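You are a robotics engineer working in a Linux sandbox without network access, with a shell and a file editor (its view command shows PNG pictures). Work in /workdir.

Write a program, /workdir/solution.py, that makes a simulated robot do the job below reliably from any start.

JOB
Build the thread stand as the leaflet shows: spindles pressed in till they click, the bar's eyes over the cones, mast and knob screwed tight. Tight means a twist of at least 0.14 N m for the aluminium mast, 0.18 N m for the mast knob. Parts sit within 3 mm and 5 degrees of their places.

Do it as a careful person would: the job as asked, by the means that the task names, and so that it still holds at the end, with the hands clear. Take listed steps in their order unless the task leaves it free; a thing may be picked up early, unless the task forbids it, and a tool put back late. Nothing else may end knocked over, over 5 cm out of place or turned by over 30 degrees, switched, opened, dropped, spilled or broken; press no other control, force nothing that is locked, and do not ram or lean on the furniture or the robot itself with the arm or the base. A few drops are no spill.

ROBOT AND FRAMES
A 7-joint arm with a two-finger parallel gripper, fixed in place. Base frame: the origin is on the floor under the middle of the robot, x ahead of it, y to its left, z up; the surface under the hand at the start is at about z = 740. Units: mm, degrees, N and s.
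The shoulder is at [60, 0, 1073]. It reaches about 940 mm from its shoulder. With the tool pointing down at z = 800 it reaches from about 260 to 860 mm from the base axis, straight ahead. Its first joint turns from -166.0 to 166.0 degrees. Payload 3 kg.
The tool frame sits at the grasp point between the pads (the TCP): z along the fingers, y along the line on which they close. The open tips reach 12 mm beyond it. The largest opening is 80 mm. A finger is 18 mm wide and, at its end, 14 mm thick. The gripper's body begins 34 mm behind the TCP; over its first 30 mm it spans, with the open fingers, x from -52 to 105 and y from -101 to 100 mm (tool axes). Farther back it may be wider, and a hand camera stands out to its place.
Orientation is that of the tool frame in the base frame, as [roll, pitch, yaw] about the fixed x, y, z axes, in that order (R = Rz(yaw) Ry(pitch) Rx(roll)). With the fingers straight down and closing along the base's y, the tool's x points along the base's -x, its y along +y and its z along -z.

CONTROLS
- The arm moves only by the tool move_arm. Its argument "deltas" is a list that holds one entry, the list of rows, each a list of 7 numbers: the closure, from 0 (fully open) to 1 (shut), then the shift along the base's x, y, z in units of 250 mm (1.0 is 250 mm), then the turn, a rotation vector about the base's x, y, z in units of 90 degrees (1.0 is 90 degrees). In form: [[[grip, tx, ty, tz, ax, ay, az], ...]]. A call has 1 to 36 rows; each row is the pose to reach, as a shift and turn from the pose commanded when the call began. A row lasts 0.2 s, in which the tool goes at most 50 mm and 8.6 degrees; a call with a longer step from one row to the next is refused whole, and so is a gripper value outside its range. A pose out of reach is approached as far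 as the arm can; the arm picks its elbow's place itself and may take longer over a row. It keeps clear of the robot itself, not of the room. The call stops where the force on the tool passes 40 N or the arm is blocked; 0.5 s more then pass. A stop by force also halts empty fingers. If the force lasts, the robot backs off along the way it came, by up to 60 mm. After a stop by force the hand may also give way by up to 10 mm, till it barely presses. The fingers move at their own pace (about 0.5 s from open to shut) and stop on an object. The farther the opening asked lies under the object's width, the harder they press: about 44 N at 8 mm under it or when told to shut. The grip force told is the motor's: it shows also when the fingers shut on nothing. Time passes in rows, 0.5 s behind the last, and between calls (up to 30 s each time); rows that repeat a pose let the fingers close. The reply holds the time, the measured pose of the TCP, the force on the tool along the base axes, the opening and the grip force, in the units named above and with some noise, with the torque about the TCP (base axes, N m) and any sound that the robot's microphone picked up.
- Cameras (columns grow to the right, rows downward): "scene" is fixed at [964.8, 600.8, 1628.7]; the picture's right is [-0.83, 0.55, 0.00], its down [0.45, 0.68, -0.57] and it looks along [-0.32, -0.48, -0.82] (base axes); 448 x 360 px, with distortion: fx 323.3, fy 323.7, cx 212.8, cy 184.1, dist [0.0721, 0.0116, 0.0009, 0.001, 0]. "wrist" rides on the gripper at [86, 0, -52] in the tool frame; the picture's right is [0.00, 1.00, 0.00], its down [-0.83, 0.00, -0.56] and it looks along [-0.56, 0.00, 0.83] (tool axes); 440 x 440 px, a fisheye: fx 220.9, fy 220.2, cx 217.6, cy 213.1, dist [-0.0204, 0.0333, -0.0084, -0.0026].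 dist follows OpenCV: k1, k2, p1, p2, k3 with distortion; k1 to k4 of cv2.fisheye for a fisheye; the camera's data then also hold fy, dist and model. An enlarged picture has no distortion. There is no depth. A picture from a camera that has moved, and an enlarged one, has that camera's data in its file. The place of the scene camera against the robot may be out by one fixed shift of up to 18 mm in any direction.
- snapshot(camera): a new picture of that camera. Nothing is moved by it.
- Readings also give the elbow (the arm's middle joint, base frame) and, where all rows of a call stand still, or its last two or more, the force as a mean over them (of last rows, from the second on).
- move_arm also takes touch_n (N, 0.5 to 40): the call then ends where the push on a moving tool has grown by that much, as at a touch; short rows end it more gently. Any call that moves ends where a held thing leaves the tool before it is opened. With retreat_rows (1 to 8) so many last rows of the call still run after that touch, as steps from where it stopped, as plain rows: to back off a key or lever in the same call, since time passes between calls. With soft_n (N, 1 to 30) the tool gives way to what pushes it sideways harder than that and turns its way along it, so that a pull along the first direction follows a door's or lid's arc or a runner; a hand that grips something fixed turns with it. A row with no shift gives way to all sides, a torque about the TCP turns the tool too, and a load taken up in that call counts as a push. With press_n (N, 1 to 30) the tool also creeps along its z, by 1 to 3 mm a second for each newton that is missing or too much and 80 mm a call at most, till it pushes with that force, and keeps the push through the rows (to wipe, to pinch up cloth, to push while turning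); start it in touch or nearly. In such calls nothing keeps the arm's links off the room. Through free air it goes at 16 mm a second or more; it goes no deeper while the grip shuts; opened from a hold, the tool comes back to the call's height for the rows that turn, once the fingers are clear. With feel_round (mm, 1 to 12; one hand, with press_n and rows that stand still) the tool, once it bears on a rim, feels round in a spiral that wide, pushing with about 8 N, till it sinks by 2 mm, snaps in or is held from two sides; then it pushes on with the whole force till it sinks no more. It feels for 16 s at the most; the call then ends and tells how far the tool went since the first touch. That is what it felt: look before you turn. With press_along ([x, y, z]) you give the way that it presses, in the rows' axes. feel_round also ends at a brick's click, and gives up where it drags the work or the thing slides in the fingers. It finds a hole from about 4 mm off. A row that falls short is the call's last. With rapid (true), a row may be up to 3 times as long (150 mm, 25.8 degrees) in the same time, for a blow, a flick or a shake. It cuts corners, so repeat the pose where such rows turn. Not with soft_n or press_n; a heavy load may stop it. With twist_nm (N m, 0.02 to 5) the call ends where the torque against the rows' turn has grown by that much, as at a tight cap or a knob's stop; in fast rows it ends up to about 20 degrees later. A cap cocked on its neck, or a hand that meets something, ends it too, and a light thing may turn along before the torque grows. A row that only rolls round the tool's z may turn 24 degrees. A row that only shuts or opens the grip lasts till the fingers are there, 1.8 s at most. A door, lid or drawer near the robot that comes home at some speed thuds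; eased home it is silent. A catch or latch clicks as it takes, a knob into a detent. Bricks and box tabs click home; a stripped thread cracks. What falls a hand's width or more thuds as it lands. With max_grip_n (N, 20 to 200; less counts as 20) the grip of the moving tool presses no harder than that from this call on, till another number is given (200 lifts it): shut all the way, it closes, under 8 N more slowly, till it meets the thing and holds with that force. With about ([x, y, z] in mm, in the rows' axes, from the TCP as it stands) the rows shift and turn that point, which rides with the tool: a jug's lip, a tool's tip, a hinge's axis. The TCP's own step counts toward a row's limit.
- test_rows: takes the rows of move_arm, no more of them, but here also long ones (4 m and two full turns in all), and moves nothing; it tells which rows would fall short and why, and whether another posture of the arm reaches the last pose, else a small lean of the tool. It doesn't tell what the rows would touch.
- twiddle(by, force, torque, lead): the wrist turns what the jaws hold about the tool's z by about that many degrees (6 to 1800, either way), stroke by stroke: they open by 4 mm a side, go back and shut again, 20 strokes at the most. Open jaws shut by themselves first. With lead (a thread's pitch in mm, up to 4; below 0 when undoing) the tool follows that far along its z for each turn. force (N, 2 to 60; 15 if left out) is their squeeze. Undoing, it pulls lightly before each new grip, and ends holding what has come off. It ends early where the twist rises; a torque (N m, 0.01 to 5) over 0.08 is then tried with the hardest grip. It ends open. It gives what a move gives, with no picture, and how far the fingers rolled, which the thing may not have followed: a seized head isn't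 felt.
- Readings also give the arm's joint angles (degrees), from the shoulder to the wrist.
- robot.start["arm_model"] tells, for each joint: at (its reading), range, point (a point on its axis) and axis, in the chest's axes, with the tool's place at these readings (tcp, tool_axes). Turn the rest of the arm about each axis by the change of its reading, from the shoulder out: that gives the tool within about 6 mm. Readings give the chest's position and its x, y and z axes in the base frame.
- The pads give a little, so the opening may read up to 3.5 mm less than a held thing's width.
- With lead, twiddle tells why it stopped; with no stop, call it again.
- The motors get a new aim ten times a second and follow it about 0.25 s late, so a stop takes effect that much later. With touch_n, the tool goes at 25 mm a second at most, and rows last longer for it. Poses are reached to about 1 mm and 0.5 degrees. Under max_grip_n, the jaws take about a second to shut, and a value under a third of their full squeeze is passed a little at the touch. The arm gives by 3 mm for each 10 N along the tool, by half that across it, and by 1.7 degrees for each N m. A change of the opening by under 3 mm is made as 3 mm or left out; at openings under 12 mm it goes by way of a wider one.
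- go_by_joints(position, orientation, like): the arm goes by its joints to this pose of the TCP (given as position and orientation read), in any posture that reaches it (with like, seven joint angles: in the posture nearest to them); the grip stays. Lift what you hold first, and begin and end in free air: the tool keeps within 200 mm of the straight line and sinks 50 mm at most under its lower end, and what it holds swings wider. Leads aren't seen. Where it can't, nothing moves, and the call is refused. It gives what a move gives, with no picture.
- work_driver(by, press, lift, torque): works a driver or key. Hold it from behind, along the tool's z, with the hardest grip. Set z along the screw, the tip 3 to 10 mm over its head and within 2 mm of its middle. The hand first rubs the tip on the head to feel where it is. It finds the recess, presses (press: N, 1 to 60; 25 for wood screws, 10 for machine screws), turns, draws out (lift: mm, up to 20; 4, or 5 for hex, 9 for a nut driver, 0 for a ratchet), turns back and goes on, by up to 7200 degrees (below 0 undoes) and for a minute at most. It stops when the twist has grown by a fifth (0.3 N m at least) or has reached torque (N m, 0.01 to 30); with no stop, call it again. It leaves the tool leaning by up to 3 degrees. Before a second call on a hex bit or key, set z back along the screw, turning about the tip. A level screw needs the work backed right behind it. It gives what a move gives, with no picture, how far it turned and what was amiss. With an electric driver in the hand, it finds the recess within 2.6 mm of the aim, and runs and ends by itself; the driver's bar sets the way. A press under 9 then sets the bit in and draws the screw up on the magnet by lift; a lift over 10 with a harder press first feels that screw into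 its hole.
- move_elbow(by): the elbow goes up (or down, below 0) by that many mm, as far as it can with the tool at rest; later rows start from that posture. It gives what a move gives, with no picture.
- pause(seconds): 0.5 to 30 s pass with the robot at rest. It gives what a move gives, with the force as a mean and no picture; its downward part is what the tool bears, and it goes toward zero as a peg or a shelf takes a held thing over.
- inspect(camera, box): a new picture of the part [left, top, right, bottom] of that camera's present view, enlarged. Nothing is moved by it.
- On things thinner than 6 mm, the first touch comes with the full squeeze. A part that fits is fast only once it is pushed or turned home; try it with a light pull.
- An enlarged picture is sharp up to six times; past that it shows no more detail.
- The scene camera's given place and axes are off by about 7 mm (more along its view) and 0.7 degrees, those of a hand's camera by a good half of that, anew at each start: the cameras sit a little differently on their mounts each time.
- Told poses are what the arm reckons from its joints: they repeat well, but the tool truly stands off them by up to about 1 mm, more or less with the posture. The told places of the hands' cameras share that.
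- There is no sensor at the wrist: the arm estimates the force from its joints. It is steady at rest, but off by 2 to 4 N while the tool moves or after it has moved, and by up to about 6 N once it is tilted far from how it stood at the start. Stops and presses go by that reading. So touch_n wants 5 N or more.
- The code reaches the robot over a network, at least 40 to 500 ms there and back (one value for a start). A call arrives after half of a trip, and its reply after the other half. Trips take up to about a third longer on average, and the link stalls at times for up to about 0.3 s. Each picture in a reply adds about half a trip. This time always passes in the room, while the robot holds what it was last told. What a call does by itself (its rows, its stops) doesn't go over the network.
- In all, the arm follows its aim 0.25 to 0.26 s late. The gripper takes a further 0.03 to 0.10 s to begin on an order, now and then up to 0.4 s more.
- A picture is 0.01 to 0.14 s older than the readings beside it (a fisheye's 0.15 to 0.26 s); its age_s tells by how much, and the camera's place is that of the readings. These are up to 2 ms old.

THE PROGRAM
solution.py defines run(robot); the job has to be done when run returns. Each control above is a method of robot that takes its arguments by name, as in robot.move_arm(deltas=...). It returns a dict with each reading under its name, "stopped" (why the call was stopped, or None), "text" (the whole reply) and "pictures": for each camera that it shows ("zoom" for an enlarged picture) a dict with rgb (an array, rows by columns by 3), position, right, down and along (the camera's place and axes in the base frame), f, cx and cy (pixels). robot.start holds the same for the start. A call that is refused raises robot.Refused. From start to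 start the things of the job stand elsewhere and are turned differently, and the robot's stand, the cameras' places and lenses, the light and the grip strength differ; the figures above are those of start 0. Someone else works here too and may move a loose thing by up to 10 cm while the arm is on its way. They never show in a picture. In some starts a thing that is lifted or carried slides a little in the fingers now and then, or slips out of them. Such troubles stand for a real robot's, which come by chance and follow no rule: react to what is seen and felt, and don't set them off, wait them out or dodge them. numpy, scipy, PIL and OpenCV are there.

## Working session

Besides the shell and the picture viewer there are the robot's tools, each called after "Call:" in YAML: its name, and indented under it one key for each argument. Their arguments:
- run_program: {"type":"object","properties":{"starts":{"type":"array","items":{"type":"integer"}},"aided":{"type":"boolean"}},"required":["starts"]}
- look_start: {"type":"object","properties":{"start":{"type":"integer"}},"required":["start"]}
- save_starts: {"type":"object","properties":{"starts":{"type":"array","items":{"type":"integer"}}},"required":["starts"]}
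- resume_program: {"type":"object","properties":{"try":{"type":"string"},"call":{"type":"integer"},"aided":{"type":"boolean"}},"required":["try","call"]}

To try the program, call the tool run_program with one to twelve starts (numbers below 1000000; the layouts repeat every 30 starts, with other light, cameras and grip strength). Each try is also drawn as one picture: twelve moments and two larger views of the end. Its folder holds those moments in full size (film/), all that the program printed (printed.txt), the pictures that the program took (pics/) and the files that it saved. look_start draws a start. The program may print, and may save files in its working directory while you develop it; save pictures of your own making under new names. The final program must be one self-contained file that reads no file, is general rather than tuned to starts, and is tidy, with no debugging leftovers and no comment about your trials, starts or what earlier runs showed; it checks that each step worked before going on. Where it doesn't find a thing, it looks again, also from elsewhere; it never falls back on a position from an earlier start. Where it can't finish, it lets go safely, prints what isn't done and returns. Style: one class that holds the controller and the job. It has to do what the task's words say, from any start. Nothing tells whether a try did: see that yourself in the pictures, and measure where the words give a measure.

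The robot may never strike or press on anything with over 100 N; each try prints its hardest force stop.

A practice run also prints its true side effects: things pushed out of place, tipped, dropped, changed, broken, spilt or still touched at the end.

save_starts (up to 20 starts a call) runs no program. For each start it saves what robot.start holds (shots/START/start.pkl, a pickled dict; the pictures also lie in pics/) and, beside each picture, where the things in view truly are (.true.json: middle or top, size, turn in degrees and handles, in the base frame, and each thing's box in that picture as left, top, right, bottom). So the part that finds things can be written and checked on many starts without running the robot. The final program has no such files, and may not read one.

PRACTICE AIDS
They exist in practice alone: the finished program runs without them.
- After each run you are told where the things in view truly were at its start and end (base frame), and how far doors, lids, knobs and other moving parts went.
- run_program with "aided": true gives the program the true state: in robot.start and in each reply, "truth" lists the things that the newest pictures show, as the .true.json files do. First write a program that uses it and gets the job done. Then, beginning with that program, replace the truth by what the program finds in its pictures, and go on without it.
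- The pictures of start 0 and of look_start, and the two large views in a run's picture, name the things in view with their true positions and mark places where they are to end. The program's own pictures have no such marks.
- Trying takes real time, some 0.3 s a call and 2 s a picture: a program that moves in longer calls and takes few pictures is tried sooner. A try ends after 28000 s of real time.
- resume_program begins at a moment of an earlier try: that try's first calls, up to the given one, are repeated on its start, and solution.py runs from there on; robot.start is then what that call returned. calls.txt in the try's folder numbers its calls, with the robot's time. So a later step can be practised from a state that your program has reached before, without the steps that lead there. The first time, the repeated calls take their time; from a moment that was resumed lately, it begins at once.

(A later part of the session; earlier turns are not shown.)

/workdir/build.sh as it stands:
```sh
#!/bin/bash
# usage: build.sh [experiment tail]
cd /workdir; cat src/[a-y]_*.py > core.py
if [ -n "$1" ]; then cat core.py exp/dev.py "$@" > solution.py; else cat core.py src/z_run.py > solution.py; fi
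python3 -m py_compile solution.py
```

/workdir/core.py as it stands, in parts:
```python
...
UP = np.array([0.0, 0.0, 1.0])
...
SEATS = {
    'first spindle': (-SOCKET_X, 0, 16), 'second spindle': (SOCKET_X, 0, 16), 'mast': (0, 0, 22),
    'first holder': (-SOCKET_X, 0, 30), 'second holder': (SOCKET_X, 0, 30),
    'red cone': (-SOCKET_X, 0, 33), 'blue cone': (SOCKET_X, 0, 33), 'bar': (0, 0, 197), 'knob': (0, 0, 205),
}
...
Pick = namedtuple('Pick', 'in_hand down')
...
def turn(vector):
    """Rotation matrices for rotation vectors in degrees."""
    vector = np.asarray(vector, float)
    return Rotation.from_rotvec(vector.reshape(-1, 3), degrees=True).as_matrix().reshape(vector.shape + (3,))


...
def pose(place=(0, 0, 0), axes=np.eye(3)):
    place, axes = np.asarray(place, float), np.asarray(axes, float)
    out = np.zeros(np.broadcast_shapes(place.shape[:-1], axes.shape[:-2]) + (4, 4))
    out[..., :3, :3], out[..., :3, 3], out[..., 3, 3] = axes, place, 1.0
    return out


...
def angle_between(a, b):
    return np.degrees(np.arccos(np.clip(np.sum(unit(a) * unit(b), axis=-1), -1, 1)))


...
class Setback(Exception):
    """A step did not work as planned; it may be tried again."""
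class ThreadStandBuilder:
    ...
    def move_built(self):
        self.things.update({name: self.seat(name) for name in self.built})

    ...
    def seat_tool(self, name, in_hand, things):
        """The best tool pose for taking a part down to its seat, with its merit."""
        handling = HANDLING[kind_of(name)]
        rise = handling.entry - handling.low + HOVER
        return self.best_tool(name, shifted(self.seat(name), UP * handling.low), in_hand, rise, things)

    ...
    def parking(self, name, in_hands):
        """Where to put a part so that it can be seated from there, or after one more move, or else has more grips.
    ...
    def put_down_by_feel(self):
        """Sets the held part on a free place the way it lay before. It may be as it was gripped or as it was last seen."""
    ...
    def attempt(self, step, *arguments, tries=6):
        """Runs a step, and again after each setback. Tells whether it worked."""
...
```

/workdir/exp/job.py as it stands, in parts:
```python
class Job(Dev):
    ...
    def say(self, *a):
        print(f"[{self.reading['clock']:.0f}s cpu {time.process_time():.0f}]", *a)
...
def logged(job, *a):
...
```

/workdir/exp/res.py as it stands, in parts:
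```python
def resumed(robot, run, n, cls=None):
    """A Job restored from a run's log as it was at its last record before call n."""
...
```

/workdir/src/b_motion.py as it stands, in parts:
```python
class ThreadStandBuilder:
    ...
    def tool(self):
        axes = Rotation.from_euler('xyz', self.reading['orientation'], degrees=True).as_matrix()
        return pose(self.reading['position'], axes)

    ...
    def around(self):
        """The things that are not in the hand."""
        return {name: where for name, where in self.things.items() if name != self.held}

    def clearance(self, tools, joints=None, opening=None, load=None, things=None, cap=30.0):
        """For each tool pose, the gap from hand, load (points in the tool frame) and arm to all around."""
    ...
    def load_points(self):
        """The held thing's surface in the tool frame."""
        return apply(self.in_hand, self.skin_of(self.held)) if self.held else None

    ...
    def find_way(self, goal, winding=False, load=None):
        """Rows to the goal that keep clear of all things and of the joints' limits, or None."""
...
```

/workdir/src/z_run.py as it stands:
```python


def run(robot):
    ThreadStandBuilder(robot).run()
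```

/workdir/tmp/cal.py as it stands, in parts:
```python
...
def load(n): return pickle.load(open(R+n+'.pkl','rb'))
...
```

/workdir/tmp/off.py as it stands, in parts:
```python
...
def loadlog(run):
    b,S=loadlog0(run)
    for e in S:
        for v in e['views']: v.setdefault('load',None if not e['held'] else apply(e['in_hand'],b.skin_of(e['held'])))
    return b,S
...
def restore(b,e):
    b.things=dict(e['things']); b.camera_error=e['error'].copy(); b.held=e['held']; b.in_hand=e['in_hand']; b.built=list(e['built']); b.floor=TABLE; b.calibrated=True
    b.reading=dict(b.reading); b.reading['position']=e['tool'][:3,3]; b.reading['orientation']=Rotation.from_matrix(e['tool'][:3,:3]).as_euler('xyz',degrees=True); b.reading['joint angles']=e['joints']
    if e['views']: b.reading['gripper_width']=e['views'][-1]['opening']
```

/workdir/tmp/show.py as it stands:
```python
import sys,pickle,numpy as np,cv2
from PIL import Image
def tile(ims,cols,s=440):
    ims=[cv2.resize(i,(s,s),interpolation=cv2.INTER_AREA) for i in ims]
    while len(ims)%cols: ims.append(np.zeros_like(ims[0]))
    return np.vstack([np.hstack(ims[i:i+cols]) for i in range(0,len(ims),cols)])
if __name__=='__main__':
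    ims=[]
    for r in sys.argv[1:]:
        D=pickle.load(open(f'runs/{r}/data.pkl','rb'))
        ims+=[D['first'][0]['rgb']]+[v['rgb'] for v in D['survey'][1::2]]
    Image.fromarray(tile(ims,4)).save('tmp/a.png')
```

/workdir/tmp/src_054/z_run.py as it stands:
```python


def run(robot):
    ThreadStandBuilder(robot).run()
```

```bash
cd /workdir; cat src/d_match.py; cat tmp/off.py
```

```text
    # ------------------------------------------------------------------ matching shapes to pictures

    def middle(self, name):
        return np.mean(self.bounds(kind_of(name)), axis=0)

    def slack(self, name):
        """How freely a thing's pose is fitted. Till the camera is calibrated, any thing's height is in doubt."""
        return FREE_SLACK if name in SEATS else FLAT_SLACK + np.array([0, 0, 4 * (not self.calibrated), 0, 0, 0])

    def look_of(self, name, thin=1):
        """A thing's edges and colour spots; for a turned part, as seen from 60 angles off its axis."""
        kind = kind_of(name)
        if (name, thin) not in self.looks:
            if kind in TURNED:
                angles = np.radians(np.arange(1.5, 180, 3))
                eyes = self.middle(name) + 260 * np.c_[np.sin(angles), 0 * angles, np.cos(angles)]
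                looks = [turned_look(kind, eye) for eye in eyes]
            else:
                looks = [flat_look(kind)]
            edges = np.array([edge[::thin] for edge, _ in looks])
            spots = np.array([[point for point, _ in spot] for _, spot in looks], float)
            points = np.concatenate([edges[..., :3], spots], axis=1)
            shown = np.ones(points.shape[:2], bool)
            if kind in TURNED:
                shown = ~self.hidden(points, eyes[:, None], [(kind, np.eye(4))], depth=0.4)
            colours = [list(COLOURS).index(colour or name.split()[0]) for _, colour in looks[0][1]]
            self.looks[name, thin] = points, edges[..., 3:], shown, np.array(colours)
        return self.looks[name, thin]

    def outline(self, name, poses, view, thin=1):
        """For each pose: the edge points and spots in the base frame, the edges' directions, and what shows."""
        points, directions, shown, _ = self.look_of(name, thin)
        eye = apply(np.linalg.inv(poses), [view['eye']])[:, 0] - self.middle(name)
        side, facing = np.zeros(len(poses), int), True
        if name == 'bar':
            half = np.ptp(self.bounds(name), axis=0) / 2
            facing = (np.trunc(1.001 * (points - self.middle(name)) / half) * eye[:, None] > half).any(axis=-1)
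        elif kind_of(name) in TURNED:
            side = np.minimum(angle_between(eye, UP) // 3, 59).astype(int)
            poses = poses @ pose(axes=yawed(bearing_of(eye)))
        return apply(poses, points[side]), directions[side] @ np.swapaxes(poses[:, :3, :3], 1, 2), shown[side] & facing

    def open_pixels(self, view, name=None):
        """Where the picture shows neither the hand nor, unless they are sought, its load or the leaflet."""
        in_hand = name is not None and name == self.held
        leaflet = None if in_hand or name == 'leaflet' else self.things.get('leaflet')
        key = 'open', in_hand, leaflet is not None and leaflet.tobytes()
        if key not in view['maps']:
            mask = np.zeros(view['rgb'].shape[:2], np.uint8)
            mask[3:-3, 3:-3] = 1
            shapes = []
            if view['tool'] is not None:
                fingers = [skin([box], gap=30.0) + (0, view['opening'] / 2, 0) for box in FINGER_BOXES]
                palm = [skin([(-20, 20, y, y + 20, -55, -35.5)], gap=30.0) for y in range(-100, 100, 20)]
                load = [] if in_hand or view['load'] is None else [view['load']]
                shapes = [apply(view['tool'], shape) for shape in fingers + [f * (1, -1, 1) for f in fingers] + palm + load]
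                if view['model']:
                    rows, columns = np.indices(mask.shape)
                    mask[np.hypot(columns - view['cx'], rows - view['cy']) > 1.12 * view['f']] = 0
            if leaflet is not None:
                shapes += [apply(leaflet, [(x + dx, p * LEAFLET_LEAN, p * LEAFLET_TOP) for dx in (0, 60) for p in (q, q + 0.25)])
                           for x in np.arange(-LEAFLET_HALF, LEAFLET_HALF, 60) for q in np.arange(0, 1, 0.25)]
            for shape in shapes:
                hull = cv2.convexHull(np.round(self.project(view, shape)[0]).astype(np.int32))
                cv2.fillConvexPoly(mask, hull, 0)
            view['maps'][key] = cv2.erode(mask, np.ones((5, 5), np.uint8)).astype(bool)
        return view['maps'][key]

    def in_sight(self, view, name, points, at):
        """Which points of a thing, at these pixels, are hidden by neither the hand nor the leaflet."""
        seen = self.open_pixels(view, name)[at]
        if 'leaflet' in self.things:
            leaflet = self.things['leaflet']
            face = leaflet[:3, :3] @ (0, -LEAFLET_TOP, LEAFLET_LEAN)
            before = ((points - leaflet[:3, 3]) @ face) * ((view['eye'] - leaflet[:3, 3]) @ face) > 0
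            seen = seen | before & self.open_pixels(view, 'leaflet')[at]
        return seen

    @staticmethod
    def shades(view):
        """The picture at a common brightness."""
        if 'shades' not in view['maps']:
            image = cv2.GaussianBlur(view['rgb'].astype(np.float32), (0, 0), 0.8)
            view['maps']['shades'] = image / (np.median(image) + 30)
        return view['maps']['shades']

    def colour_map(self, view):
        """How well each pixel agrees with each of the colours, from 0 to 1."""
        if 'colours' not in view['maps']:
            logs = np.log(cv2.GaussianBlur(view['rgb'].astype(np.float32), (0, 0), 0.7) + 8)
            light = logs.mean(axis=2)
            light = light - np.median(light[self.open_pixels(view, 'leaflet')])
            values = np.dstack([logs[..., 0] - logs[..., 1], logs[..., 2] - logs[..., 1], light])
            maps = [np.minimum(values - limits[0::2], limits[1::2] - values) / (0.06, 0.1, 0.3)
                    for limits in np.array(list(COLOURS.values()))]
            view['maps']['colours'] = np.clip(np.min(maps, axis=3) + 0.7, 0, 1).astype(np.float32)
        return view['maps']['colours']

    def edge_map(self, view, blur):
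        """Edges as complex numbers that point at twice the angle of their normals, spread by `blur` pixels."""
        blur = 2 ** (np.round(2 * np.log2(max(blur, 1.0))) / 2)
        if blur not in view['maps']:
            image = self.shades(view)
            across, down = (cv2.Sobel(image, cv2.CV_32F, *order) / 8 for order in ((1, 0), (0, 1)))
            field = np.dstack([(across ** 2 - down ** 2).sum(axis=2), 2 * (across * down).sum(axis=2)])
            field /= cv2.dilate(np.linalg.norm(field, axis=2), np.ones((5, 5), np.uint8))[..., None] + 0.02 ** 2
            field = cv2.GaussianBlur(field, (0, 0), blur) * np.hypot(1, blur / 1.1)
            field = field[..., 0] + 1j * field[..., 1]
            view['maps'][blur] = field / np.maximum(1, np.abs(field))
        return view['maps'][blur]

    @staticmethod
    def pixel_index(view, pixels):
        limits = np.array(view['rgb'].shape[1::-1]) - 1
        columns, rows = np.moveaxis(np.clip(pixels + 0.5, 0, limits).astype(int), -1, 0)
        return rows, columns

    def evidence(self, name, poses, view, blur, thin=1, covered=None):
        """What a view says for a thing at each of these poses.

        Per edge point: how well it lies on an edge (within `blur` mm), the angle that it spans, its distance, whether
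        the thing shows it and whether the view does. Then the sum of the spots' colour matches, and their number.
        """
        points, directions, shown = self.outline(name, poses, view, thin)
        count = directions.shape[1]
        pixels, distance = self.project(view, points)
        along = (self.project(view, points[:, :count] + directions)[0] - pixels[:, :count]) @ (1, 1j)
        length = np.abs(along) + 1e-9
        rows, columns = self.pixel_index(view, pixels)
        seen = shown & self.in_sight(view, name, points, (rows, columns))
        if covered is not None:
            seen &= ~covered
        field = self.edge_map(view, blur * view['f'] / np.median(distance))[rows[:, :count], columns[:, :count]]
        spots = self.colour_map(view)[self.look_of(name, thin)[3], rows[:, count:], columns[:, count:]]
        return (-(field * np.conj(along / length) ** 2).real, length / view['f'], distance[:, :count], shown[:, :count],
                seen[:, :count], (spots * seen[:, count:]).sum(axis=1), seen[:, count:].sum(axis=1))

    def covers(self, name, poses, views):
        """For each view and pose, which of a thing's points lie behind other things."""
        return [self.hidden(self.outline(name, poses, view)[0], view['eye'], self.bodies(name, 'leaflet')) for view in views]

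    def score(self, name, poses, views, blur=0.6, thin=1, covers=None):
        """How well a thing at each of these poses explains the views' edges and colours, from 0 to 1."""
        if covers is None:
            covers = self.covers(name, poses, views) if len(poses) == 1 and thin == 1 else [None] * len(views)
        sums = np.zeros((5, len(poses)))
        for view, covered in zip(views, covers):
            edges, span, distance, shown, seen, *spots = self.evidence(name, poses, view, blur, thin, covered)
            length = span * distance
            sums += [(edges * length * seen).sum(axis=1), (length * seen).sum(axis=1), *spots,
                     (length * shown).sum(axis=1) / len(views)]
        least = sums[4] * (0.3 if len(views) == 1 else 0.9)
        off_colour = 0.85 * (1 - sums[2] / np.maximum(sums[3], 1))
        return np.maximum(sums[0], 0) / np.maximum(sums[1], least) * (1 - off_colour)

    def held_support(self, name, in_hands, looks, blur):
        """For a part at each pose in the hand: the support for its rings and for its flanks, and how much of each shows.

        Each look is a list of like views from different places; an edge counts as far as all of them show it.
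        """
        flank = np.abs(self.look_of(name)[1][..., 2]).max(axis=0) > 0.5
        sums = 0
        for views in looks:
            evidence = [self.evidence(name, view['tool'] @ in_hands, view, blur) for view in views]
            _, span, distance, _, seen, _, _ = evidence[-1]
            span = span * seen * np.sqrt(distance / 100)
            edges = np.min([edges for edges, *_ in evidence], axis=0)
            sums = sums + np.array([(edges - 0.1) * span, span]) @ np.c_[~flank, flank]
        return sums

    def nudged(self, name, poses, by, frame=None):
        """Poses shifted by by[:3] and turned by by[3:], about the thing's middle or in the given frame."""
        if frame is None:
            frame = pose(apply(poses, [self.middle(name)])[..., 0, :])
        shift, twist = (np.einsum('...ij,...j->...i', frame[..., :3, :3], part) for part in (by[..., :3], by[..., 3:]))
        if kind_of(name) in TURNED:
            twist = twist - poses[..., :3, 2] * np.sum(twist * poses[..., :3, 2], axis=-1, keepdims=True)
        return pose(frame[..., :3, 3] + shift, turn(twist)) @ shifted(poses, -frame[..., :3, 3])

    def climb(self, name, poses, views, slack, frame=None, blur=3.0, tries=50):
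        """Improves each pose by random steps that shrink; slack gives their first size."""
        random = np.random.default_rng(0)
        covers = [np.repeat(covered, tries, axis=0) for covered in self.covers(name, poses, views)]
        for size in (1, 1, 0.7, 0.7, 0.5, 0.35, 0.25, 0.15):
            steps = random.normal(size=(len(poses), tries, 6)) * slack * size * random.uniform(0.2, 1, (len(poses), tries, 1))
            steps[:, 0] = 0
            trials = self.nudged(name, poses[:, None], steps, frame)
            scores = self.score(name, trials.reshape(-1, 4, 4), views, blur * size, covers=covers).reshape(len(poses), tries)
            poses = trials[np.arange(len(poses)), scores.argmax(axis=1)]
        return poses[np.argsort(-scores.max(axis=1))]

    def edge_matches(self, name, where, view, reach):
        """Pairs a thing's edge points with the picture's nearest clear edges, up to `reach` mm away."""
        points, directions, shown = (part[0] for part in self.outline(name, where[None], view))
        points, shown = points[:len(directions)], shown[:len(directions)]
        pixels, distance = self.project(view, points)
        along = self.project(view, points + directions)[0] - pixels
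        weight = np.linalg.norm(along, axis=1) * distance / view['f']
        keep = shown & (weight > 0.15) & self.in_sight(view, name, points, self.pixel_index(view, pixels))
        others = self.bodies(name, 'leaflet') + ([] if kind_of(name) in TURNED else [(kind_of(name), where)])
        keep[keep] = ~self.hidden(points[keep], self.true_camera(view)[0], others)
        if not keep.any():
            return None
        pixels, normals, scale = pixels[keep], unit(along[keep, ::-1] * (1, -1)), view['f'] / np.median(distance)
        span = max(1.5, reach * scale)
        offsets = np.arange(-np.ceil(span) - 2, np.ceil(span) + 2.1, 0.5)
        profile = 0
        for aside in (-1.2, 0, 1.2):
            at = (pixels + aside * unit(along[keep]))[:, None] + offsets[:, None] * normals[:, None]
            profile = profile + cv2.remap(self.shades(view), at.astype(np.float32), None, cv2.INTER_LINEAR,
                                          borderMode=cv2.BORDER_REPLICATE) / 3
        slope, offsets = np.linalg.norm(profile[:, 2:] - profile[:, :-2], axis=2), offsets[2:-2]
        before, slope, after = slope[:, :-2], slope[:, 1:-1], slope[:, 2:]
        clear = slope / (slope + 0.04) * (slope >= before) * (slope > after) * (slope > 0.008)
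        best = np.arange(len(pixels)), (clear * np.exp(-(offsets / span) ** 2)).argmax(axis=1)
        offset = offsets[best[1]] + 0.25 * (after - before)[best] / np.maximum((2 * slope - before - after)[best], 1e-6)
        return (apply(np.linalg.inv(where), points[keep]), pixels + np.clip(offset, -span - 2, span + 2)[:, None] * normals,
                normals / (0.5 + 0.1 * scale), clear[best] * weight[keep])

    def fit(self, name, where, views, slack, frame=None, reach=2.0, seen_at=None):
        """Least-squares fit of a pose to the views' edges.

        Given the pose at which each view alone shows the thing, the camera's mounting is fitted too.
        """
        calibrate = seen_at is not None
        spread = np.r_[slack, [5.0] * 3 + [0.6] * 3 if calibrate else [0.0] * 6]
        free = np.flatnonzero(spread)
        known, x = np.r_[np.zeros(6), self.camera_error * (not calibrate)], np.zeros(len(free))
        if calibrate:
            x[-6:] = self.camera_error / spread[6:]

        def unpack(x):
            values = known.copy()
            values[free] += x * spread[free]
            return self.nudged(name, where, values[:6], frame), values[6:]

        def misses(x, matches):
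            moved, error = unpack(x)
            return np.concatenate([np.sum((self.project(view, apply(moved, points), error)[0] - pixels) * normals, axis=1)
                                   for view, (points, pixels, normals, _) in matches])
        for part in (1, 1, 0.6, 0.4, 0.3):
            moved, self.camera_error = unpack(x)
            matches = [(view, self.edge_matches(name, seen, view, reach * part))
                       for view, seen in zip(views, seen_at or [moved] * len(views))]
            matches = [match for match in matches if match[1] is not None]
            if not matches:
                break
            trust = np.concatenate([match[3] for _, match in matches])
            for tolerance in (30, 10, 3) if seen_at else (1.5 * reach * part,) * 3:
                miss = misses(x, matches)
                slopes = np.array([misses(x + step, matches) - miss for step in 0.001 * np.eye(len(x))]) / 0.001
                weighted = slopes * trust / (1 + (miss / tolerance) ** 2)
                x = x - np.linalg.solve(weighted @ slopes.T + np.eye(len(x)), weighted @ miss + x)
            seen_at = None
        moved, self.camera_error = unpack(x)
        return moved

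    def search(self, name, views):
        """The pose within reach that best explains the views, and its score. Places that have changed come first."""
        kind, middle = kind_of(name), self.middle(name)
        loose, width = name in SEATS, np.ptp(self.bounds(kind), axis=0)[:2].min()
        step = {'leaflet': 16.0, 'tray': 12.0, 'foot': 8.0, 'cone': 8.0}.get(kind, 5.0)
        places = np.array(list(itertools.product(np.arange(-1000, 1000, step), repeat=2)))
        places = places[(np.hypot(*places.T) < 1000) & (np.hypot(*places.T) > 250)]
        if 'foot' in self.things and name != 'foot':
            places = places[np.linalg.norm(places - self.things['foot'][:2, 3], axis=1) < (650 if loose else 480)]
        taken = [(self.centre(other), 0.8 * width) for other in self.around() if other != name and kind_of(other) == kind]
        for centre, radius in taken + [(centre, 30) for other, centre in self.ruled_out if other == name]:
            places = places[np.linalg.norm(places - centre[:2], axis=1) > radius]
        colour = np.bincount(self.look_of(name)[3]).argmax()

        def stands_out(centres):
            return self.novelty(views, centres) if kind in ('spindle', 'mast') else self.set_off(name, views, centres)
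        found = []
        for (tilt, height), support in itertools.product(RESTS[kind], (0, BOARD, 2 * BOARD) if loose else (0,)):
            round_ = kind in TURNED and tilt % 180 == 0
            yaws = np.arange(0, 180 if kind in ('bar', 'tray') else 360, 360 if round_ else 15 if kind in TURNED else 6.0)
            axes = yawed(yaws) @ turn([tilt, 0.0, 0])
            centres = np.c_[places, np.full(len(places), TABLE + support + height)]
            share = self.colour_share(views, centres, colour, width / 4)
            weight = stands_out(centres) * (1 + self.novelty(views, centres))
            likely = np.argsort(-share * weight * (share > 0.4))[:min(np.sum(share > 0.4), 24000 // len(axes))]
            poses = pose(centres[likely, None] - axes @ middle, axes).reshape(-1, 4, 4)
            scores = np.concatenate([self.score(name, poses[i:i + 2000], views, 0.7 * step, thin=3)
                                     for i in range(0, len(poses), 2000)] + [[]]) * np.repeat(weight[likely], len(axes))
            best = np.argsort(-scores)[:200]
            found += [(scores[i], poses[i]) for i in best[self.has_room(name, poses[best])]]
        starts, marks = [], np.vstack([middle, np.diag([0, 0, 30] if kind in TURNED else [60, 0, 0])])
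        for _, where in sorted(found, key=lambda item: -item[0]):
            if len(starts) < 10 and all(np.abs(apply(where - other, marks)).max() > 2 * step for other in starts):
                starts.append(where)
        if not starts:
            return None, 0.0
        ends = self.climb(name, np.array(starts), views, self.slack(name) * (1 if loose else step / 8), blur=0.6 * step)
        centres = apply(ends, [middle])[:, 0]
        scores = self.score(name, ends, views, 2.0, covers=self.covers(name, ends, views))
        scores *= self.has_room(name, ends) * stands_out(centres)
        best = np.argmax(scores * (1 + self.novelty(views, centres)) + (scores > FOUND))
        return ends[best], scores[best]

    def has_room(self, name, poses):
        """Which poses do not have a part within another thing, save where it is made to fit."""
        room = np.full(len(poses), np.inf)
        if name in SEATS and name != 'bar':
            core = apply(poses, np.outer((0.4, 1, 1.6), self.middle(name)))
            for kind, where in self.bodies(name):
                if kind in ('rack', 'tray', 'foot', 'leaflet'):
                    room = np.minimum(room, np.median(distance_to(kind, apply(np.linalg.inv(where), core)), axis=1))
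        return (room > 2.5) | (poses[:, 2, 2] > 0.9) & (name != 'knob')

    def set_off(self, name, views, places):
        """How far the surroundings of places suit a thing, from 0 to 1: the knob is no corner of something orange."""
        if name != 'knob':
            return np.ones(len(places))
        return np.clip(1.9 - 5 * self.colour_share(views, places, list(COLOURS).index('orange'), 30.0), 0, 1)

    def novelty(self, views, places):
        """How far places look other than in the first overviews, from near 0 to 1."""
        def colours(view):
            at = self.pixel_index(view, self.project(view, places)[0])
            return np.where(self.open_pixels(view)[at][:, None], cv2.GaussianBlur(self.shades(view), (0, 0), 1.8)[at], np.nan)
        before = np.array([colours(view) for view in self.first_overviews or views])
        change = np.array([np.fmin.reduce(np.linalg.norm(colours(view) - before, axis=2)) for view in views])
        return np.clip(np.nansum(change, axis=0) / (np.isfinite(change).sum(axis=0) + 0.1) / 0.2, 0.05, 1)

    def colour_share(self, views, places, colour, size):
        """The mean share of a colour within `size` mm of places, over the views that show them."""
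        total, count = np.zeros((2, len(places)))
        for view in views:
            pixels, distance = self.project(view, places)
            at = self.pixel_index(view, pixels)
            seen = self.open_pixels(view)[at]
            if seen.any():
                blur = size * view['f'] / np.median(distance[seen])
                total += seen * cv2.GaussianBlur(self.colour_map(view)[colour], (0, 0), blur)[at]
                count += seen
        return total / np.maximum(count, 1) - 0.2 / (count + 1)
import pickle,sys,glob,numpy as np,cv2,time
sys.path.insert(0,'/workdir'); sys.path.insert(0,'/workdir/tmp')
from core import *
import core
from show import tile
from PIL import Image
np.set_printoptions(precision=2, suppress=True, linewidth=190)
NAMES={'oblong iron foot':'foot','red thread cone':'red cone','blue thread cone':'blue cone','thread guide bar':'bar','aluminium mast':'mast','mast knob':'knob','thread stand leaflet':'leaflet','mast board':'rack','cone board':'tray','wooden spindle':'spindle','cone holder':'holder'}
STARTS=[1,3,4,6,7,8,9,10,12,15,18,19]
def truths(tr):
    out={}
    for t in tr:
        n=NAMES.get(t['name'])
        if not n: continue
        c=np.array(t['centre'])
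        if n in('spindle','holder'):
            if any(k.endswith(n) and np.linalg.norm(np.array(v['centre'])-c)<8 for k,v in out.items()): continue
            n=('second ' if 'first '+n in out else 'first ')+n
        out[n]=t
    return out
def tpose(n,t):
    R=yawed(float(t['yaw'])); return pose(np.array(t['centre'])-R@[0,96.5 if n=='leaflet' else 0,t['size'][2]/2],R)
class R:
    pass
def load(s):
    D=pickle.load(open(glob.glob(f'/workdir/runs/01[01]_start{s}/data.pkl')[0],'rb'))
    r=R(); r.start=dict(D['start'],pictures={}); b=ThreadStandBuilder(r); b.lenses=D['lenses']
    D['T']=truths(D['truth'])
    return b,D
def draw(b,view,items,scale=2):
    im=cv2.resize(view['rgb'],None,fx=scale,fy=scale,interpolation=cv2.INTER_CUBIC); im=np.clip(im*(110/np.median(im)),0,255).astype(np.uint8)
    for n,P in items:
        pts,d,shown=(p[0] for p in b.outline(n,P[None],view)); px,_=b.project(view,pts); ok=b.open_pixels(view,n)[b.pixel_index(view,px)]&shown
        for i in np.flatnonzero(ok):
            c=tuple(int(round(v*16)) for v in (px[i]+.5)*scale-.5); cv2.circle(im,c,20 if i<len(d) else 28,(255,0,255) if i<len(d) else (0,255,255),-1,cv2.LINE_AA,4)
    return im
def loadlog(run):
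    b,S=loadlog0(run)
    for e in S:
        for v in e['views']: v.setdefault('load',None if not e['held'] else apply(e['in_hand'],b.skin_of(e['held'])))
    return b,S
def loadlog0(run):
    D=pickle.load(open(glob.glob(f'/workdir/runs/{run}*/log.pkl')[0],'rb'))
    r=R(); r.start=dict(D['start']); b=ThreadStandBuilder(r)
    return b,D['saved']
def restore(b,e):
    b.things=dict(e['things']); b.camera_error=e['error'].copy(); b.held=e['held']; b.in_hand=e['in_hand']; b.built=list(e['built']); b.floor=TABLE; b.calibrated=True
    b.reading=dict(b.reading); b.reading['position']=e['tool'][:3,3]; b.reading['orientation']=Rotation.from_matrix(e['tool'][:3,:3]).as_euler('xyz',degrees=True); b.reading['joint angles']=e['joints']
    if e['views']: b.reading['gripper_width']=e['views'][-1]['opening']
```

```bash
cd /workdir/tmp; ls -d ../runs/*/log.pkl | tail -32 | cut -d/ -f3 | tr '\n' ' '; cat > feel.py <<'EOF'
from off import *
import sys
for run in sys.argv[1:]:
    b,S=loadlog(run)
    sv=[x for x in S if x['what']=='survey']
    if not sv: continue
    b.first_overviews=sv[0]['views']; b.overviews=sv[-1]['views']
    out=[]
    for e in [e for e in S if e['what']=='hold' and e.get('picked')]:
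        for sw in (0,50):
            restore(b,e); b.picked=Pick(*e['picked']); b.aim=b.tool
            b.in_hand=pose(axes=turn([0.,sw,0]))@b.in_hand; b.things[b.held]=b.tool@b.in_hand
            res={}
            def travel(goal,load=None):
                rows=b.find_way(goal,False,load)
                if rows is None: rows=b.find_way(goal,True,load); res['w']=1
                if rows is None: raise Setback('no way')
                res['goal']=goal; res['min']=b.clearance(rows,load=load).min()
            b.travel=travel; b.touch_down=lambda:None
            t=time.time()
            try:
                b.put_down_by_feel()
                w=res['goal']@b.in_hand
                out.append(f"{e['name'][-7:]}/{sw}: tilt {angle_between(w[:3,2],UP):.0f} z{w[2,3]-740:.0f} gap{res['min']:.0f}{' W' if 'w' in res else ''} {time.time()-t:.1f}s")
            except Setback as s: out.append(f"{e['name']}/{sw}: FAIL {s}")
    print(run,' | '.join(out),flush=True)
EOF
nproc; (python3 feel.py 057_start126 & python3 feel.py 052_start26 & python3 feel.py 052_start29 & python3 feel.py 040_start63 ; wait) 2>&1 | cut -c1-1500
```

```text
015_start0 021_start10 022_start39 030_start14 032_start35 032_start40 032_start45 032_start49 040_start61 040_start63 040_start66 040_start72 042_start65 042_start68 042_start73 042_start77 043_start73 044_start77 045_start77 052_start26 052_start29 053_start26 057_start126 058_start126 2
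052_start26 ue cone/0: tilt 95 z78 gap30 2.2s | ue cone/50: tilt 95 z78 gap30 1.1s | ue cone/0: tilt 95 z78 gap26 0.5s | ue cone/50: tilt 95 z79 gap26 0.4s | spindle/0: tilt 0 z50 gap25 0.4s | spindle/50: tilt 0 z50 gap25 0.4s | spindle/0: tilt 0 z74 gap25 0.4s | spindle/50: tilt 0 z50 gap30 0.4s | spindle/0: tilt 0 z74 gap25 0.4s | spindle/50: tilt 0 z50 gap30 0.3s | mast/0: tilt 0 z50 gap30 0.4s | mast/50: tilt 0 z50 gap27 0.3s | ed cone/0: tilt 0 z50 gap20 0.3s | ed cone/50: tilt 0 z50 gap20 0.5s |  holder/0: tilt 0 z58 gap18 2.4s |  holder/50: tilt 0 z64 gap8 2.5s |  holder/0: tilt 0 z58 gap19 2.4s |  holder/50: tilt 0 z64 gap16 2.8s
052_start29 spindle/0: tilt 0 z50 gap25 1.2s | spindle/50: tilt 0 z50 gap25 0.3s | spindle/0: tilt 0 z50 gap28 0.6s | spindle/50: tilt 0 z50 gap28 0.4s | mast/0: tilt 0 z50 gap25 0.4s | mast/50: tilt 0 z50 gap24 0.3s |  holder/0: tilt 0 z50 gap18 2.9s |  holder/50: tilt 0 z61 gap7 0.9s |  holder/0: tilt 0 z50 gap30 2.2s |  holder/50: tilt 0 z61 gap7 1.4s | ed cone/0: tilt 0 z50 gap19 3.9s | ed cone/50: tilt 0 z50 gap-5 0.2s | ue cone/0: tilt 0 z58 gap25 0.5s | ue cone/50: tilt 0 z58 gap14 0.3s | bar/0: tilt 0 z58 gap22 0.5s | bar/50: tilt 0 z107 gap30 0.5s | knob/0: tilt 31 z68 gap27 0.4s | knob/50: tilt 31 z66 gap27 0.4s | knob/0: tilt 31 z68 gap27 0.5s | knob/50: tilt 31 z66 gap26 0.5s
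040_start63 spindle/0: tilt 0 z50 gap30 1.4s | spindle/50: tilt 0 z50 gap30 0.6s | spindle/0: tilt 0 z50 gap30 0.9s | spindle/50: tilt 0 z50 gap30 1.0s | mast/0: tilt 0 z50 gap30 1.0s | mast/50: tilt 0 z50 gap30 1.1s |  holder/0: tilt 10 z63 gap18 3.2s |  holder/50: tilt 10 z68 gap7 1.0s | ue cone/0: tilt 0 z58 gap30 3.6s | ue cone/50: tilt 0 z58 gap30 3.4s | ue cone/0: tilt 0 z58 gap20 0.8s | ue cone/50: tilt 0 z58 gap20 0.6s
057_start126 ue cone/0: tilt 95 z77 gap30 1.1s | ue cone/50: tilt 95 z129 gap-12 0.3s | ue cone/0: tilt 94 z77 gap30 0.7s | ue cone/50: tilt 94 z77 gap20 0.6s | spindle/0: tilt 0 z50 gap30 0.9s | spindle/50: tilt 0 z50 gap30 0.9s | spindle/0: tilt 0 z50 gap30 0.7s | spindle/50: tilt 0 z50 gap30 0.7s | mast/0: tilt 0 z50 gap24 0.2s | mast/50: tilt 0 z50 gap30 0.8s |  holder/0: tilt 14 z57 gap23 2.3s |  holder/50: tilt 14 z62 gap7 1.1s |  holder/0: tilt 0 z58 gap17 2.9s |  holder/50: tilt 0 z69 gap7 0.9s | ed cone/0: tilt 0 z58 gap22 0.4s | ed cone/50: tilt 0 z58 gap22 0.3s | ue cone/0: tilt 0 z58 gap13 2.2s | ue cone/50: tilt 0 z58 gap13 0.4s | bar/0: tilt 0 z60 gap26 0.4s | bar/50: tilt 0 z152 gap13 0.3s | bar/0: tilt 0 z60 gap24 0.4s | bar/50: tilt 0 z152 gap12 0.1s | knob/0: tilt 0 z58 gap26 0.2s | knob/50: tilt 0 z64 gap23 0.2s
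```

```bash
cd /workdir; cat > exp/x.py <<'EOF'
class Wrong(Job):
    once = True
    def check_hold(self):
        super().check_hold()
        if self.once and self.held == 'bar':
            self.once = False
            good = self.in_hand
            for sw in (60, -60, 75, -75, 45, -45):
                self.in_hand = pose((0, 0, 3), turn([0., sw, 0])) @ pose((0, 0, -3)) @ good
                self.things['bar'] = self.tool @ self.in_hand
                seat, park = self.seat_tool('bar', self.in_hand, self.around()), self.parking('bar', [self.in_hand])
                self.say('injected', sw, seat is not None, park is not None, self.clearance(self.tool[None], load=self.load_points()))
                if seat is None and park is None: return
            print('RESULT no swing gives the failure')
    def put_down_by_feel(self):
        print('RESULT by feel', self.held)
        super().put_down_by_feel()
def run(robot):
    b = resumed(robot, '057_start126', 477, Wrong)
    s = pickle.load(open('/workdir/tmp/s126.pkl', 'rb'))
    b.things, b.camera_error, b.held, b.in_hand = dict(s['things']), s['error'], 'bar', s['ih']
    b.picked, b.misses, b.built = Pick(s['ih'], s['down']), 0, list(SEATS)[:7]
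    b.things['bar'] = b.tool @ b.in_hand
    def job():
        for name in ('bar', 'knob'):
            if not b.attempt(b.mount, name): break
            b.built.append(name); b.move_built()
        b.attempt(b.finish, tries=2)
        print('RESULT', b.built[-2:])
    b.run = job
    logged(b)
EOF
./build.sh exp/job.py exp/res.py exp/x.py
```

```text
(no output)
```

Call:
resume_program:
  try: "056_start126"
  call: 321
  aided: true

```text
start 126: the program ran to its end; ended at 1179 s after 120 calls; force stops 0; side effects: none; picture: runs/060_start126/film.png
truly, at the start (base frame, mm): oblong iron foot middle [509.0, 565.0, 757.0], turned 57.0 degrees; cone holder middle [699.0, 266.0, 762.0], turned 168.0 degrees; red thread cone middle [600.0, 307.0, 792.0], turned -40.0 degrees; cone holder middle [672.0, 370.0, 764.0], turned -27.0 degrees; blue thread cone middle [507.0, 409.0, 762.0], turned -94.0 degrees; thread guide bar middle [363.0, 790.0, 760.0], turned 135.0 degrees; wooden spindle middle [332.0, 694.0, 800.0], turned 135.0 degrees; wooden spindle middle [289.0, 736.0, 800.0], turned 135.0 degrees; aluminium mast middle [238.0, 787.0, 844.0], turned 135.0 degrees; mast knob middle [283.0, 642.0, 748.0], turned 67.0 degrees; thread stand leaflet middle [292.0, 428.0, 873.0], turned 139.0 degrees
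truly, at the end (base frame, mm): oblong iron foot middle [508.0, 567.0, 757.0], turned 55.0 degrees; cone holder middle [474.0, 521.0, 786.0], turned -113.0 degrees; red thread cone middle [474.0, 521.0, 825.0], turned 125.0 degrees; cone holder middle [541.0, 615.0, 786.0], turned -46.0 degrees; blue thread cone middle [542.0, 615.0, 825.0], turned 39.0 degrees; thread guide bar middle [508.0, 568.0, 941.0], turned 55.0 degrees; wooden spindle middle [474.0, 520.0, 809.0], turned 115.0 degrees; aluminium mast middle [508.0, 567.0, 858.0], turned 107.0 degrees; mast knob middle [508.0, 567.0, 953.0], turned 66.0 degrees; thread stand leaflet middle [292.0, 428.0, 873.0], turned 139.0 degrees
RESULT by feel bar | the bar needs another grip. | the bar does not go into its place. | RESULT ['bar', 'knob']
```

```bash
cd /workdir; grep -v '^  #' runs/060_start126/full.txt | cut -c1-200 | head -70; grep -n -A22 'by feel' runs/060_start126/full.txt | cut -c1-210
```

```text
[789s cpu 1] MOUNT bar
[791s cpu 1] refine foot True [0.72] at [507.92 569.11 757.5 ] tilt 0.0 yaw 54.9 err [-0.08  2.11  0.5 ] true yaw 55.0
       seen 0.29 1 141 [0.67 1.7  2.19] [ 4.43 -3.53 -0.03]
       seen 0.23 2 141 [0.67 2.06 2.11] [ 4.5  -3.5  -0.03]
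[794s cpu 5] check_hold bar shift [0.67 2.06 2.11] turn [ 4.5  -3.5  -0.03] score 0.38 at [ 507.77  569.62 1009.85] tilt 5.4 yaw -125.3 err [-0.23  1.62 -0.15] true yaw 55.0
[794s cpu 15] injected 60 False False [-1.58]
RESULT by feel bar
Setback: the bar needs another grip.
[839s cpu 25] MOUNT bar
[841s cpu 25] refine bar True [0.76] at [650.69 438.59 752.36] tilt 0.0 yaw -179.7 err [-0.31  1.59  0.36] true yaw 0.0
[846s cpu 26] refine bar True [0.75, 0.78] at [651.07 438.56 751.99] tilt 0.0 yaw -179.6 err [ 0.07  1.56 -0.01] true yaw 0.0
[846s cpu 27] take bar point [ 0. -0. 15.] tilt 0.0 tool [651.07 438.56 762.99] lean (array([-0., -0.,  0.]), np.float64(-179.6237063054054))
[852s cpu 28] refine bar True [0.74, 0.77, 0.68] at [650.89 438.38 752.21] tilt 0.0 yaw -179.6 err [-0.11  1.38  0.21] true yaw 0.0
[868s cpu 29] refine foot True [0.76] at [508.5  569.45 757.5 ] tilt 0.0 yaw 54.7 err [0.5  2.45 0.5 ] true yaw 55.0
       seen 0.48 1 1 [-0.01  0.    0.42] [-0.01 -0.29  0.13]
[868s cpu 29] check_hold bar shift [0. 0. 0.] turn [0. 0. 0.] score 0.51 at [507.73 569.02 983.11] tilt 0.1 yaw -124.9 err [-0.27  1.02  0.11] true yaw 55.0
[868s cpu 29] lower bar [508.68 569.71 952.09] (array([ 0., -0.,  0.]), np.float64(-125.31428438921321)) foot at [508.5  569.45 757.5 ] tilt 0.0 yaw 54.7 err [0.5  2.45 0.5 ] true yaw 55.0
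Setback: the bar does not go into its place.
[878s cpu 29] MOUNT bar
[880s cpu 29] refine foot True [0.76] at [508.41 569.1  757.5 ] tilt 0.0 yaw 54.7 err [0.41 2.1  0.5 ] true yaw 55.0
       seen 0.48 1 141 [ 0.04 -0.26  0.14] [-0.   -0.32  0.12]
[880s cpu 31] check_hold bar shift [0. 0. 0.] turn [0. 0. 0.] score 0.51 at [508.35 569.55 983.11] tilt 0.1 yaw -125.4 err [-0.65  0.55  0.11] true yaw 54.0
[880s cpu 31] lower bar [508.59 569.36 952.09] (array([ 0., -0.,  0.]), np.float64(-125.28800354822474)) foot at [508.41 569.1  757.5 ] tilt 0.0 yaw 54.7 err [0.41 2.1  0.5 ] true yaw 55.0
[893s cpu 31] refine bar True [0.71] at [508.58 569.01 941.46] tilt 0.3 yaw 54.8 err [-0.42  1.01  0.46] true yaw 55.0
[897s cpu 32] refine bar True [0.61, 0.75] at [508.67 569.01 941.51] tilt 0.0 yaw 54.7 err [-0.33  1.01  0.51] true yaw 55.0
[897s cpu 32] off_seat bar (np.float64(0.5823060256070881), np.float64(0.00011459665254114654), np.float64(0.008108951072628656))
[897s cpu 32] MOUNT knob
[901s cpu 33] refine knob True [0.86] at [282.14 643.3  749.74] tilt 0.0 yaw -0.5 err [-0.86  1.3   1.74] true yaw 67.0
[908s cpu 35] refine knob True [0.89, 0.87] at [282.66 643.08 748.64] tilt 0.0 yaw -0.1 err [-0.34  1.08  0.64] true yaw 67.0
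[908s cpu 35] take knob point [ 0. -0. 15.] tilt 0.0 tool [282.66 643.08 755.64] lean (array([ 0.,  0., -0.]), np.float64(19.931853037130097))
[918s cpu 37] refine knob True [0.89, 0.87, 0.8] at [282.61 643.09 748.67] tilt 0.0 yaw 0.5 err [-0.39  1.09  0.67] true yaw 67.0
[935s cpu 37] refine foot True [0.69] at [507.84 568.79 757.5 ] tilt 0.0 yaw 54.9 err [-0.16  1.79  0.5 ] true yaw 55.0
       seen 0.34 1 1 [-0.08 -0.09  1.15] [0.   0.34 0.  ]
[935s cpu 38] check_hold knob shift [0. 0. 0.] turn [0. 0. 0.] score 0.18 at [508.42 569.65 987.47] tilt 0.2 yaw 19.7 err [0.42 0.65 0.47] true yaw 66.0
[935s cpu 38] lower knob [507.45 568.64 966.83] (array([ 0., -0.,  0.]), np.float64(19.905933687141474)) foot at [507.84 568.79 757.5 ] tilt 0.0 yaw 54.9 err [-0.16  1.79  0.5 ] true yaw 55.0
[1073s cpu 38] refine bar True [0.69] at [508.59 568.64 941.8 ] tilt 0.0 yaw 23.2 err [0.59 0.64 0.8 ] true yaw 23.0
[1078s cpu 39] refine bar True [0.68, 0.64] at [508.72 568.71 941.64] tilt 0.0 yaw 23.1 err [0.72 0.71 0.64] true yaw 23.0
[1078s cpu 39] off_seat bar (np.float64(1.0880986920743538), np.float64(0.00011459665254114654), np.float64(-31.81746840273472))
[1078s cpu 40] take bar point [-48.  -0.  14.] tilt 0.0 tool [464.57 549.88 951.64] lean (array([ 0., -0.,  0.]), np.float64(23.088465284406784))
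[1100s cpu 40] refine bar True [0.61] at [508.7  568.87 941.08] tilt 0.0 yaw 54.5 err [-0.3   0.87  0.08] true yaw 55.0
[1106s cpu 41] refine bar True [0.59, 0.66] at [508.83 568.97 941.22] tilt 0.0 yaw 54.6 err [-0.17  0.97  0.22] true yaw 55.0
[1106s cpu 41] off_seat bar (np.float64(1.0325036815443966), np.float64(0.00011459665254114654), np.float64(-0.3199031762527085))
[1106s cpu 42] take knob point [ 0. -0. 15.] tilt 0.0 tool [507.84 568.79 963.5 ] lean (array([ 0., -0.,  0.]), np.float64(-40.09406631285847))
[1153s cpu 42] last_turn knob 0.3796781284358395
[1158s cpu 43] refine knob True [0.77] at [507.96 568.26 954.04] tilt 0.0 yaw 0.5 err [-0.04  1.26  1.04] true yaw 66.0
[1163s cpu 44] refine knob True [0.76, 0.85] at [507.91 568.27 953.78] tilt 0.0 yaw -0.3 err [-0.09  1.27  0.78] true yaw 66.0
[1163s cpu 44] off_seat knob (np.float64(0.9371386274050505), np.float64(0.00011459665254114654), np.float64(-0.0))
[1166s cpu 45] refine bar True [0.72] at [508.22 568.9  941.78] tilt 0.0 yaw 55.1 err [0.22 0.9  0.78] true yaw 55.0
[1171s cpu 46] refine bar True [0.73, 0.68] at [508.5  568.85 941.19] tilt 0.0 yaw 55.2 err [0.5  0.85 0.19] true yaw 55.0
[1171s cpu 46] off_seat bar (np.float64(0.6831732113814629), np.float64(0.00011459665254114654), np.float64(0.3136755969519527))
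RESULT ['bar', 'knob']
[1178s cpu 46] END 435 MB
14:RESULT by feel bar
15-  #485 move_arm  p[582.0, 440.2, 922.8] d[-0.3  0.1 -0.5] F[-1.6, 1.0, -1.3] T[-0.12, -0.49, 0.05] w19.2 g34.1 q[ 53  32 -11  98 -11  48  50]
16-  #486 move_arm {'touch_n': 10} p[581.9, 440.8, 875.2] d[-0.3  0.7 -0.7] F[0.4, 1.3, -1.4] T[0.06, -0.13, 0.17] w19.2 g34.1 q[ 52  36 -11  99 -11  43  51]
17-  #487 move_arm {'touch_n': 10} p[582.2, 440.5, 828.2] d[-0.   0.4 -0.4] F[-0.2, 0.9, -2.0] T[-0.02, -0.25, 0.12] w19.2 g34.3 q[ 52  41 -11  98 -11  39  52]
18-  #488 move_arm {'touch_n': 10} p[582.3, 440.3, 780.8] d[ 0.1  0.2 -0.6] F[-0.3, 0.5, -1.4] T[-0.09, -0.15, -0.08] w19.2 g34.4 q[ 52  46 -11  96 -12  35  53]
19-  #489 move_arm {'touch_n': 10} p[582.4, 440.8, 765.1] d[0. 0. 0.] F[-1.1, 0.8, 0.2] T[-0.02, -0.15, -0.02] w19.2 g34.2 q[ 52  48 -11  96 -11  34  54] stopped in row 9: the force on the tool changed by as mu
20-  #490 move_arm  p[582.5, 440.8, 765.1] d[0.1 0.  0. ] F[-0.2, 1.22, -1.07] T[-0.01, -0.19, -0.02] w34.3 g0.0 q[ 52  48 -11  96 -11  34  54]
21-  #491 move_arm  p[582.6, 440.7, 814.8] d[ 0.2 -0.1 -0.3] F[0.9, -0.2, -3.0] T[-0.09, -0.15, -0.1] w34.3 g0.2 q[ 52  42 -11  98 -12  38  53]
22-Setback: the bar needs another grip.
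23-  #492 move_arm  p[582.6, 440.6, 814.8] d[ 0.1 -0.2 -0.2] F[0.83, -0.13, -2.99] T[-0.1, -0.14, -0.1] w44.2 g0.1 q[ 52  42 -11  98 -12  38  53]
24-[839s cpu 25] MOUNT bar
25-  #493 move_arm  p[614.6, 447.7, 882.0] d[-0.2 -0.4 -0.2] F[-0.6, 1.4, -1.9] T[0.02, -0.38, -0.11] w44.2 g0.0 q[42 41 -4 86  3 52 52]
26-  #494 inspect
27-[841s cpu 25] refine bar True [0.76] at [650.69 438.59 752.36] tilt 0.0 yaw -179.7 err [-0.31  1.59  0.36] true yaw 0.0
28-  #495 move_arm  p[641.4, 403.2, 881.2] d[0.2 0.2 0.5] F[-0.4, 0.5, -1.6] T[-0.03, -0.22, 0.03] w44.2 g0.1 q[ 25  41  12  88 -10  52 -35]
29-  #496 inspect
30-[846s cpu 26] refine bar True [0.75, 0.78] at [651.07 438.56 751.99] tilt 0.0 yaw -179.6 err [ 0.07  1.56 -0.01] true yaw 0.0
31-[846s cpu 27] take bar point [ 0. -0. 15.] tilt 0.0 tool [651.07 438.56 762.99] lean (array([-0., -0.,  0.]), np.float64(-179.6237063054054))
32-  #497 move_arm  p[641.4, 403.2, 881.3] d[0.2 0.1 0.5] F[-0.48, 0.5, -1.56] T[-0.05, -0.23, 0.03] w33.3 g0.1 q[ 25  41  12  88 -10  52 -35]
33-  #498 move_arm  p[651.1, 437.8, 813.4] d[ 0.  -0.8  0.4] F[-0.4, 1.1, -1.2] T[-0.11, -0.24, 0.09] w33.3 g0.1 q[38 52 -2 78  2 50 35]
34-  #499 inspect
35-[852s cpu 28] refine bar True [0.74, 0.77, 0.68] at [650.89 438.38 752.21] tilt 0.0 yaw -179.6 err [-0.11  1.38  0.21] true yaw 0.0
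36-  #500 move_arm  p[651.1, 437.9, 803.3] d[ 0.2 -0.5  0.1] F[-0.7, 0.7, -0.5] T[0.01, -0.28, -0.04] w33.3 g0.1 q[38 53 -2 78  2 49 35]
```

View /workdir/runs/060_start126/film.png

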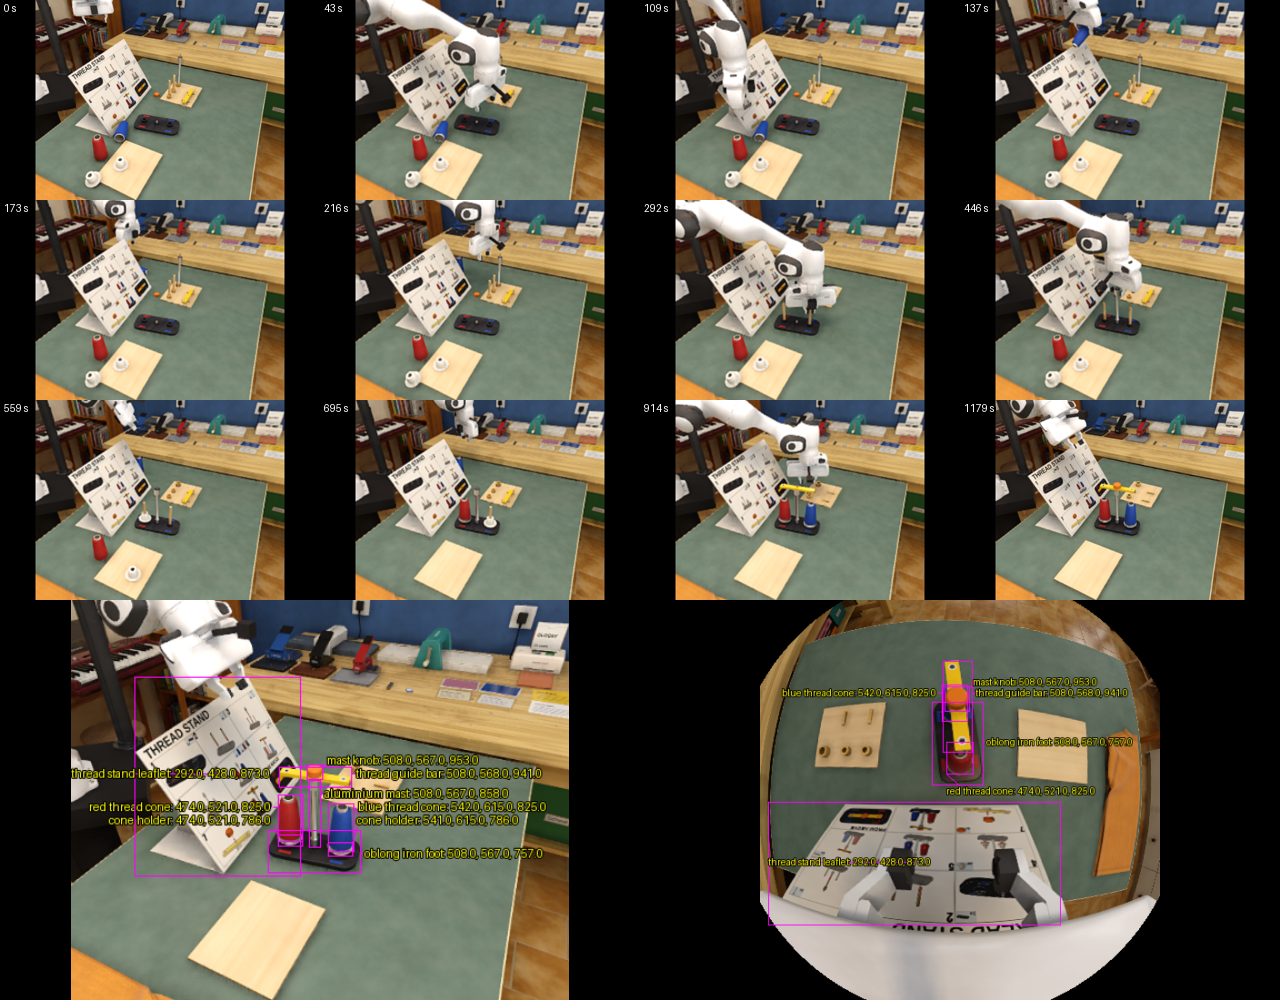

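```bash
cd /workdir; cat > exp/x.py <<'EOF'
class GiveUp(Job):
    nowhere = False
    def lower(self, name, goal):
        raise Setback('injected failure')
    def free_places(self, name):
        return [] if self.nowhere and self.held and 'spindle' in name else super().free_places(name)
    def put_down_by_feel(self):
        print('RESULT by feel', self.held)
        super().put_down_by_feel()
    def touch_down(self):
        super().touch_down()
        print('RESULT touched down, held', self.held)
def run(robot):
    b = GiveUp(robot)
    b.nowhere = abs(robot.start['position'][0] - 328.6) > 0.5
    logged(b)
EOF
./build.sh exp/job.py exp/x.py
```

```text
(no output)
```

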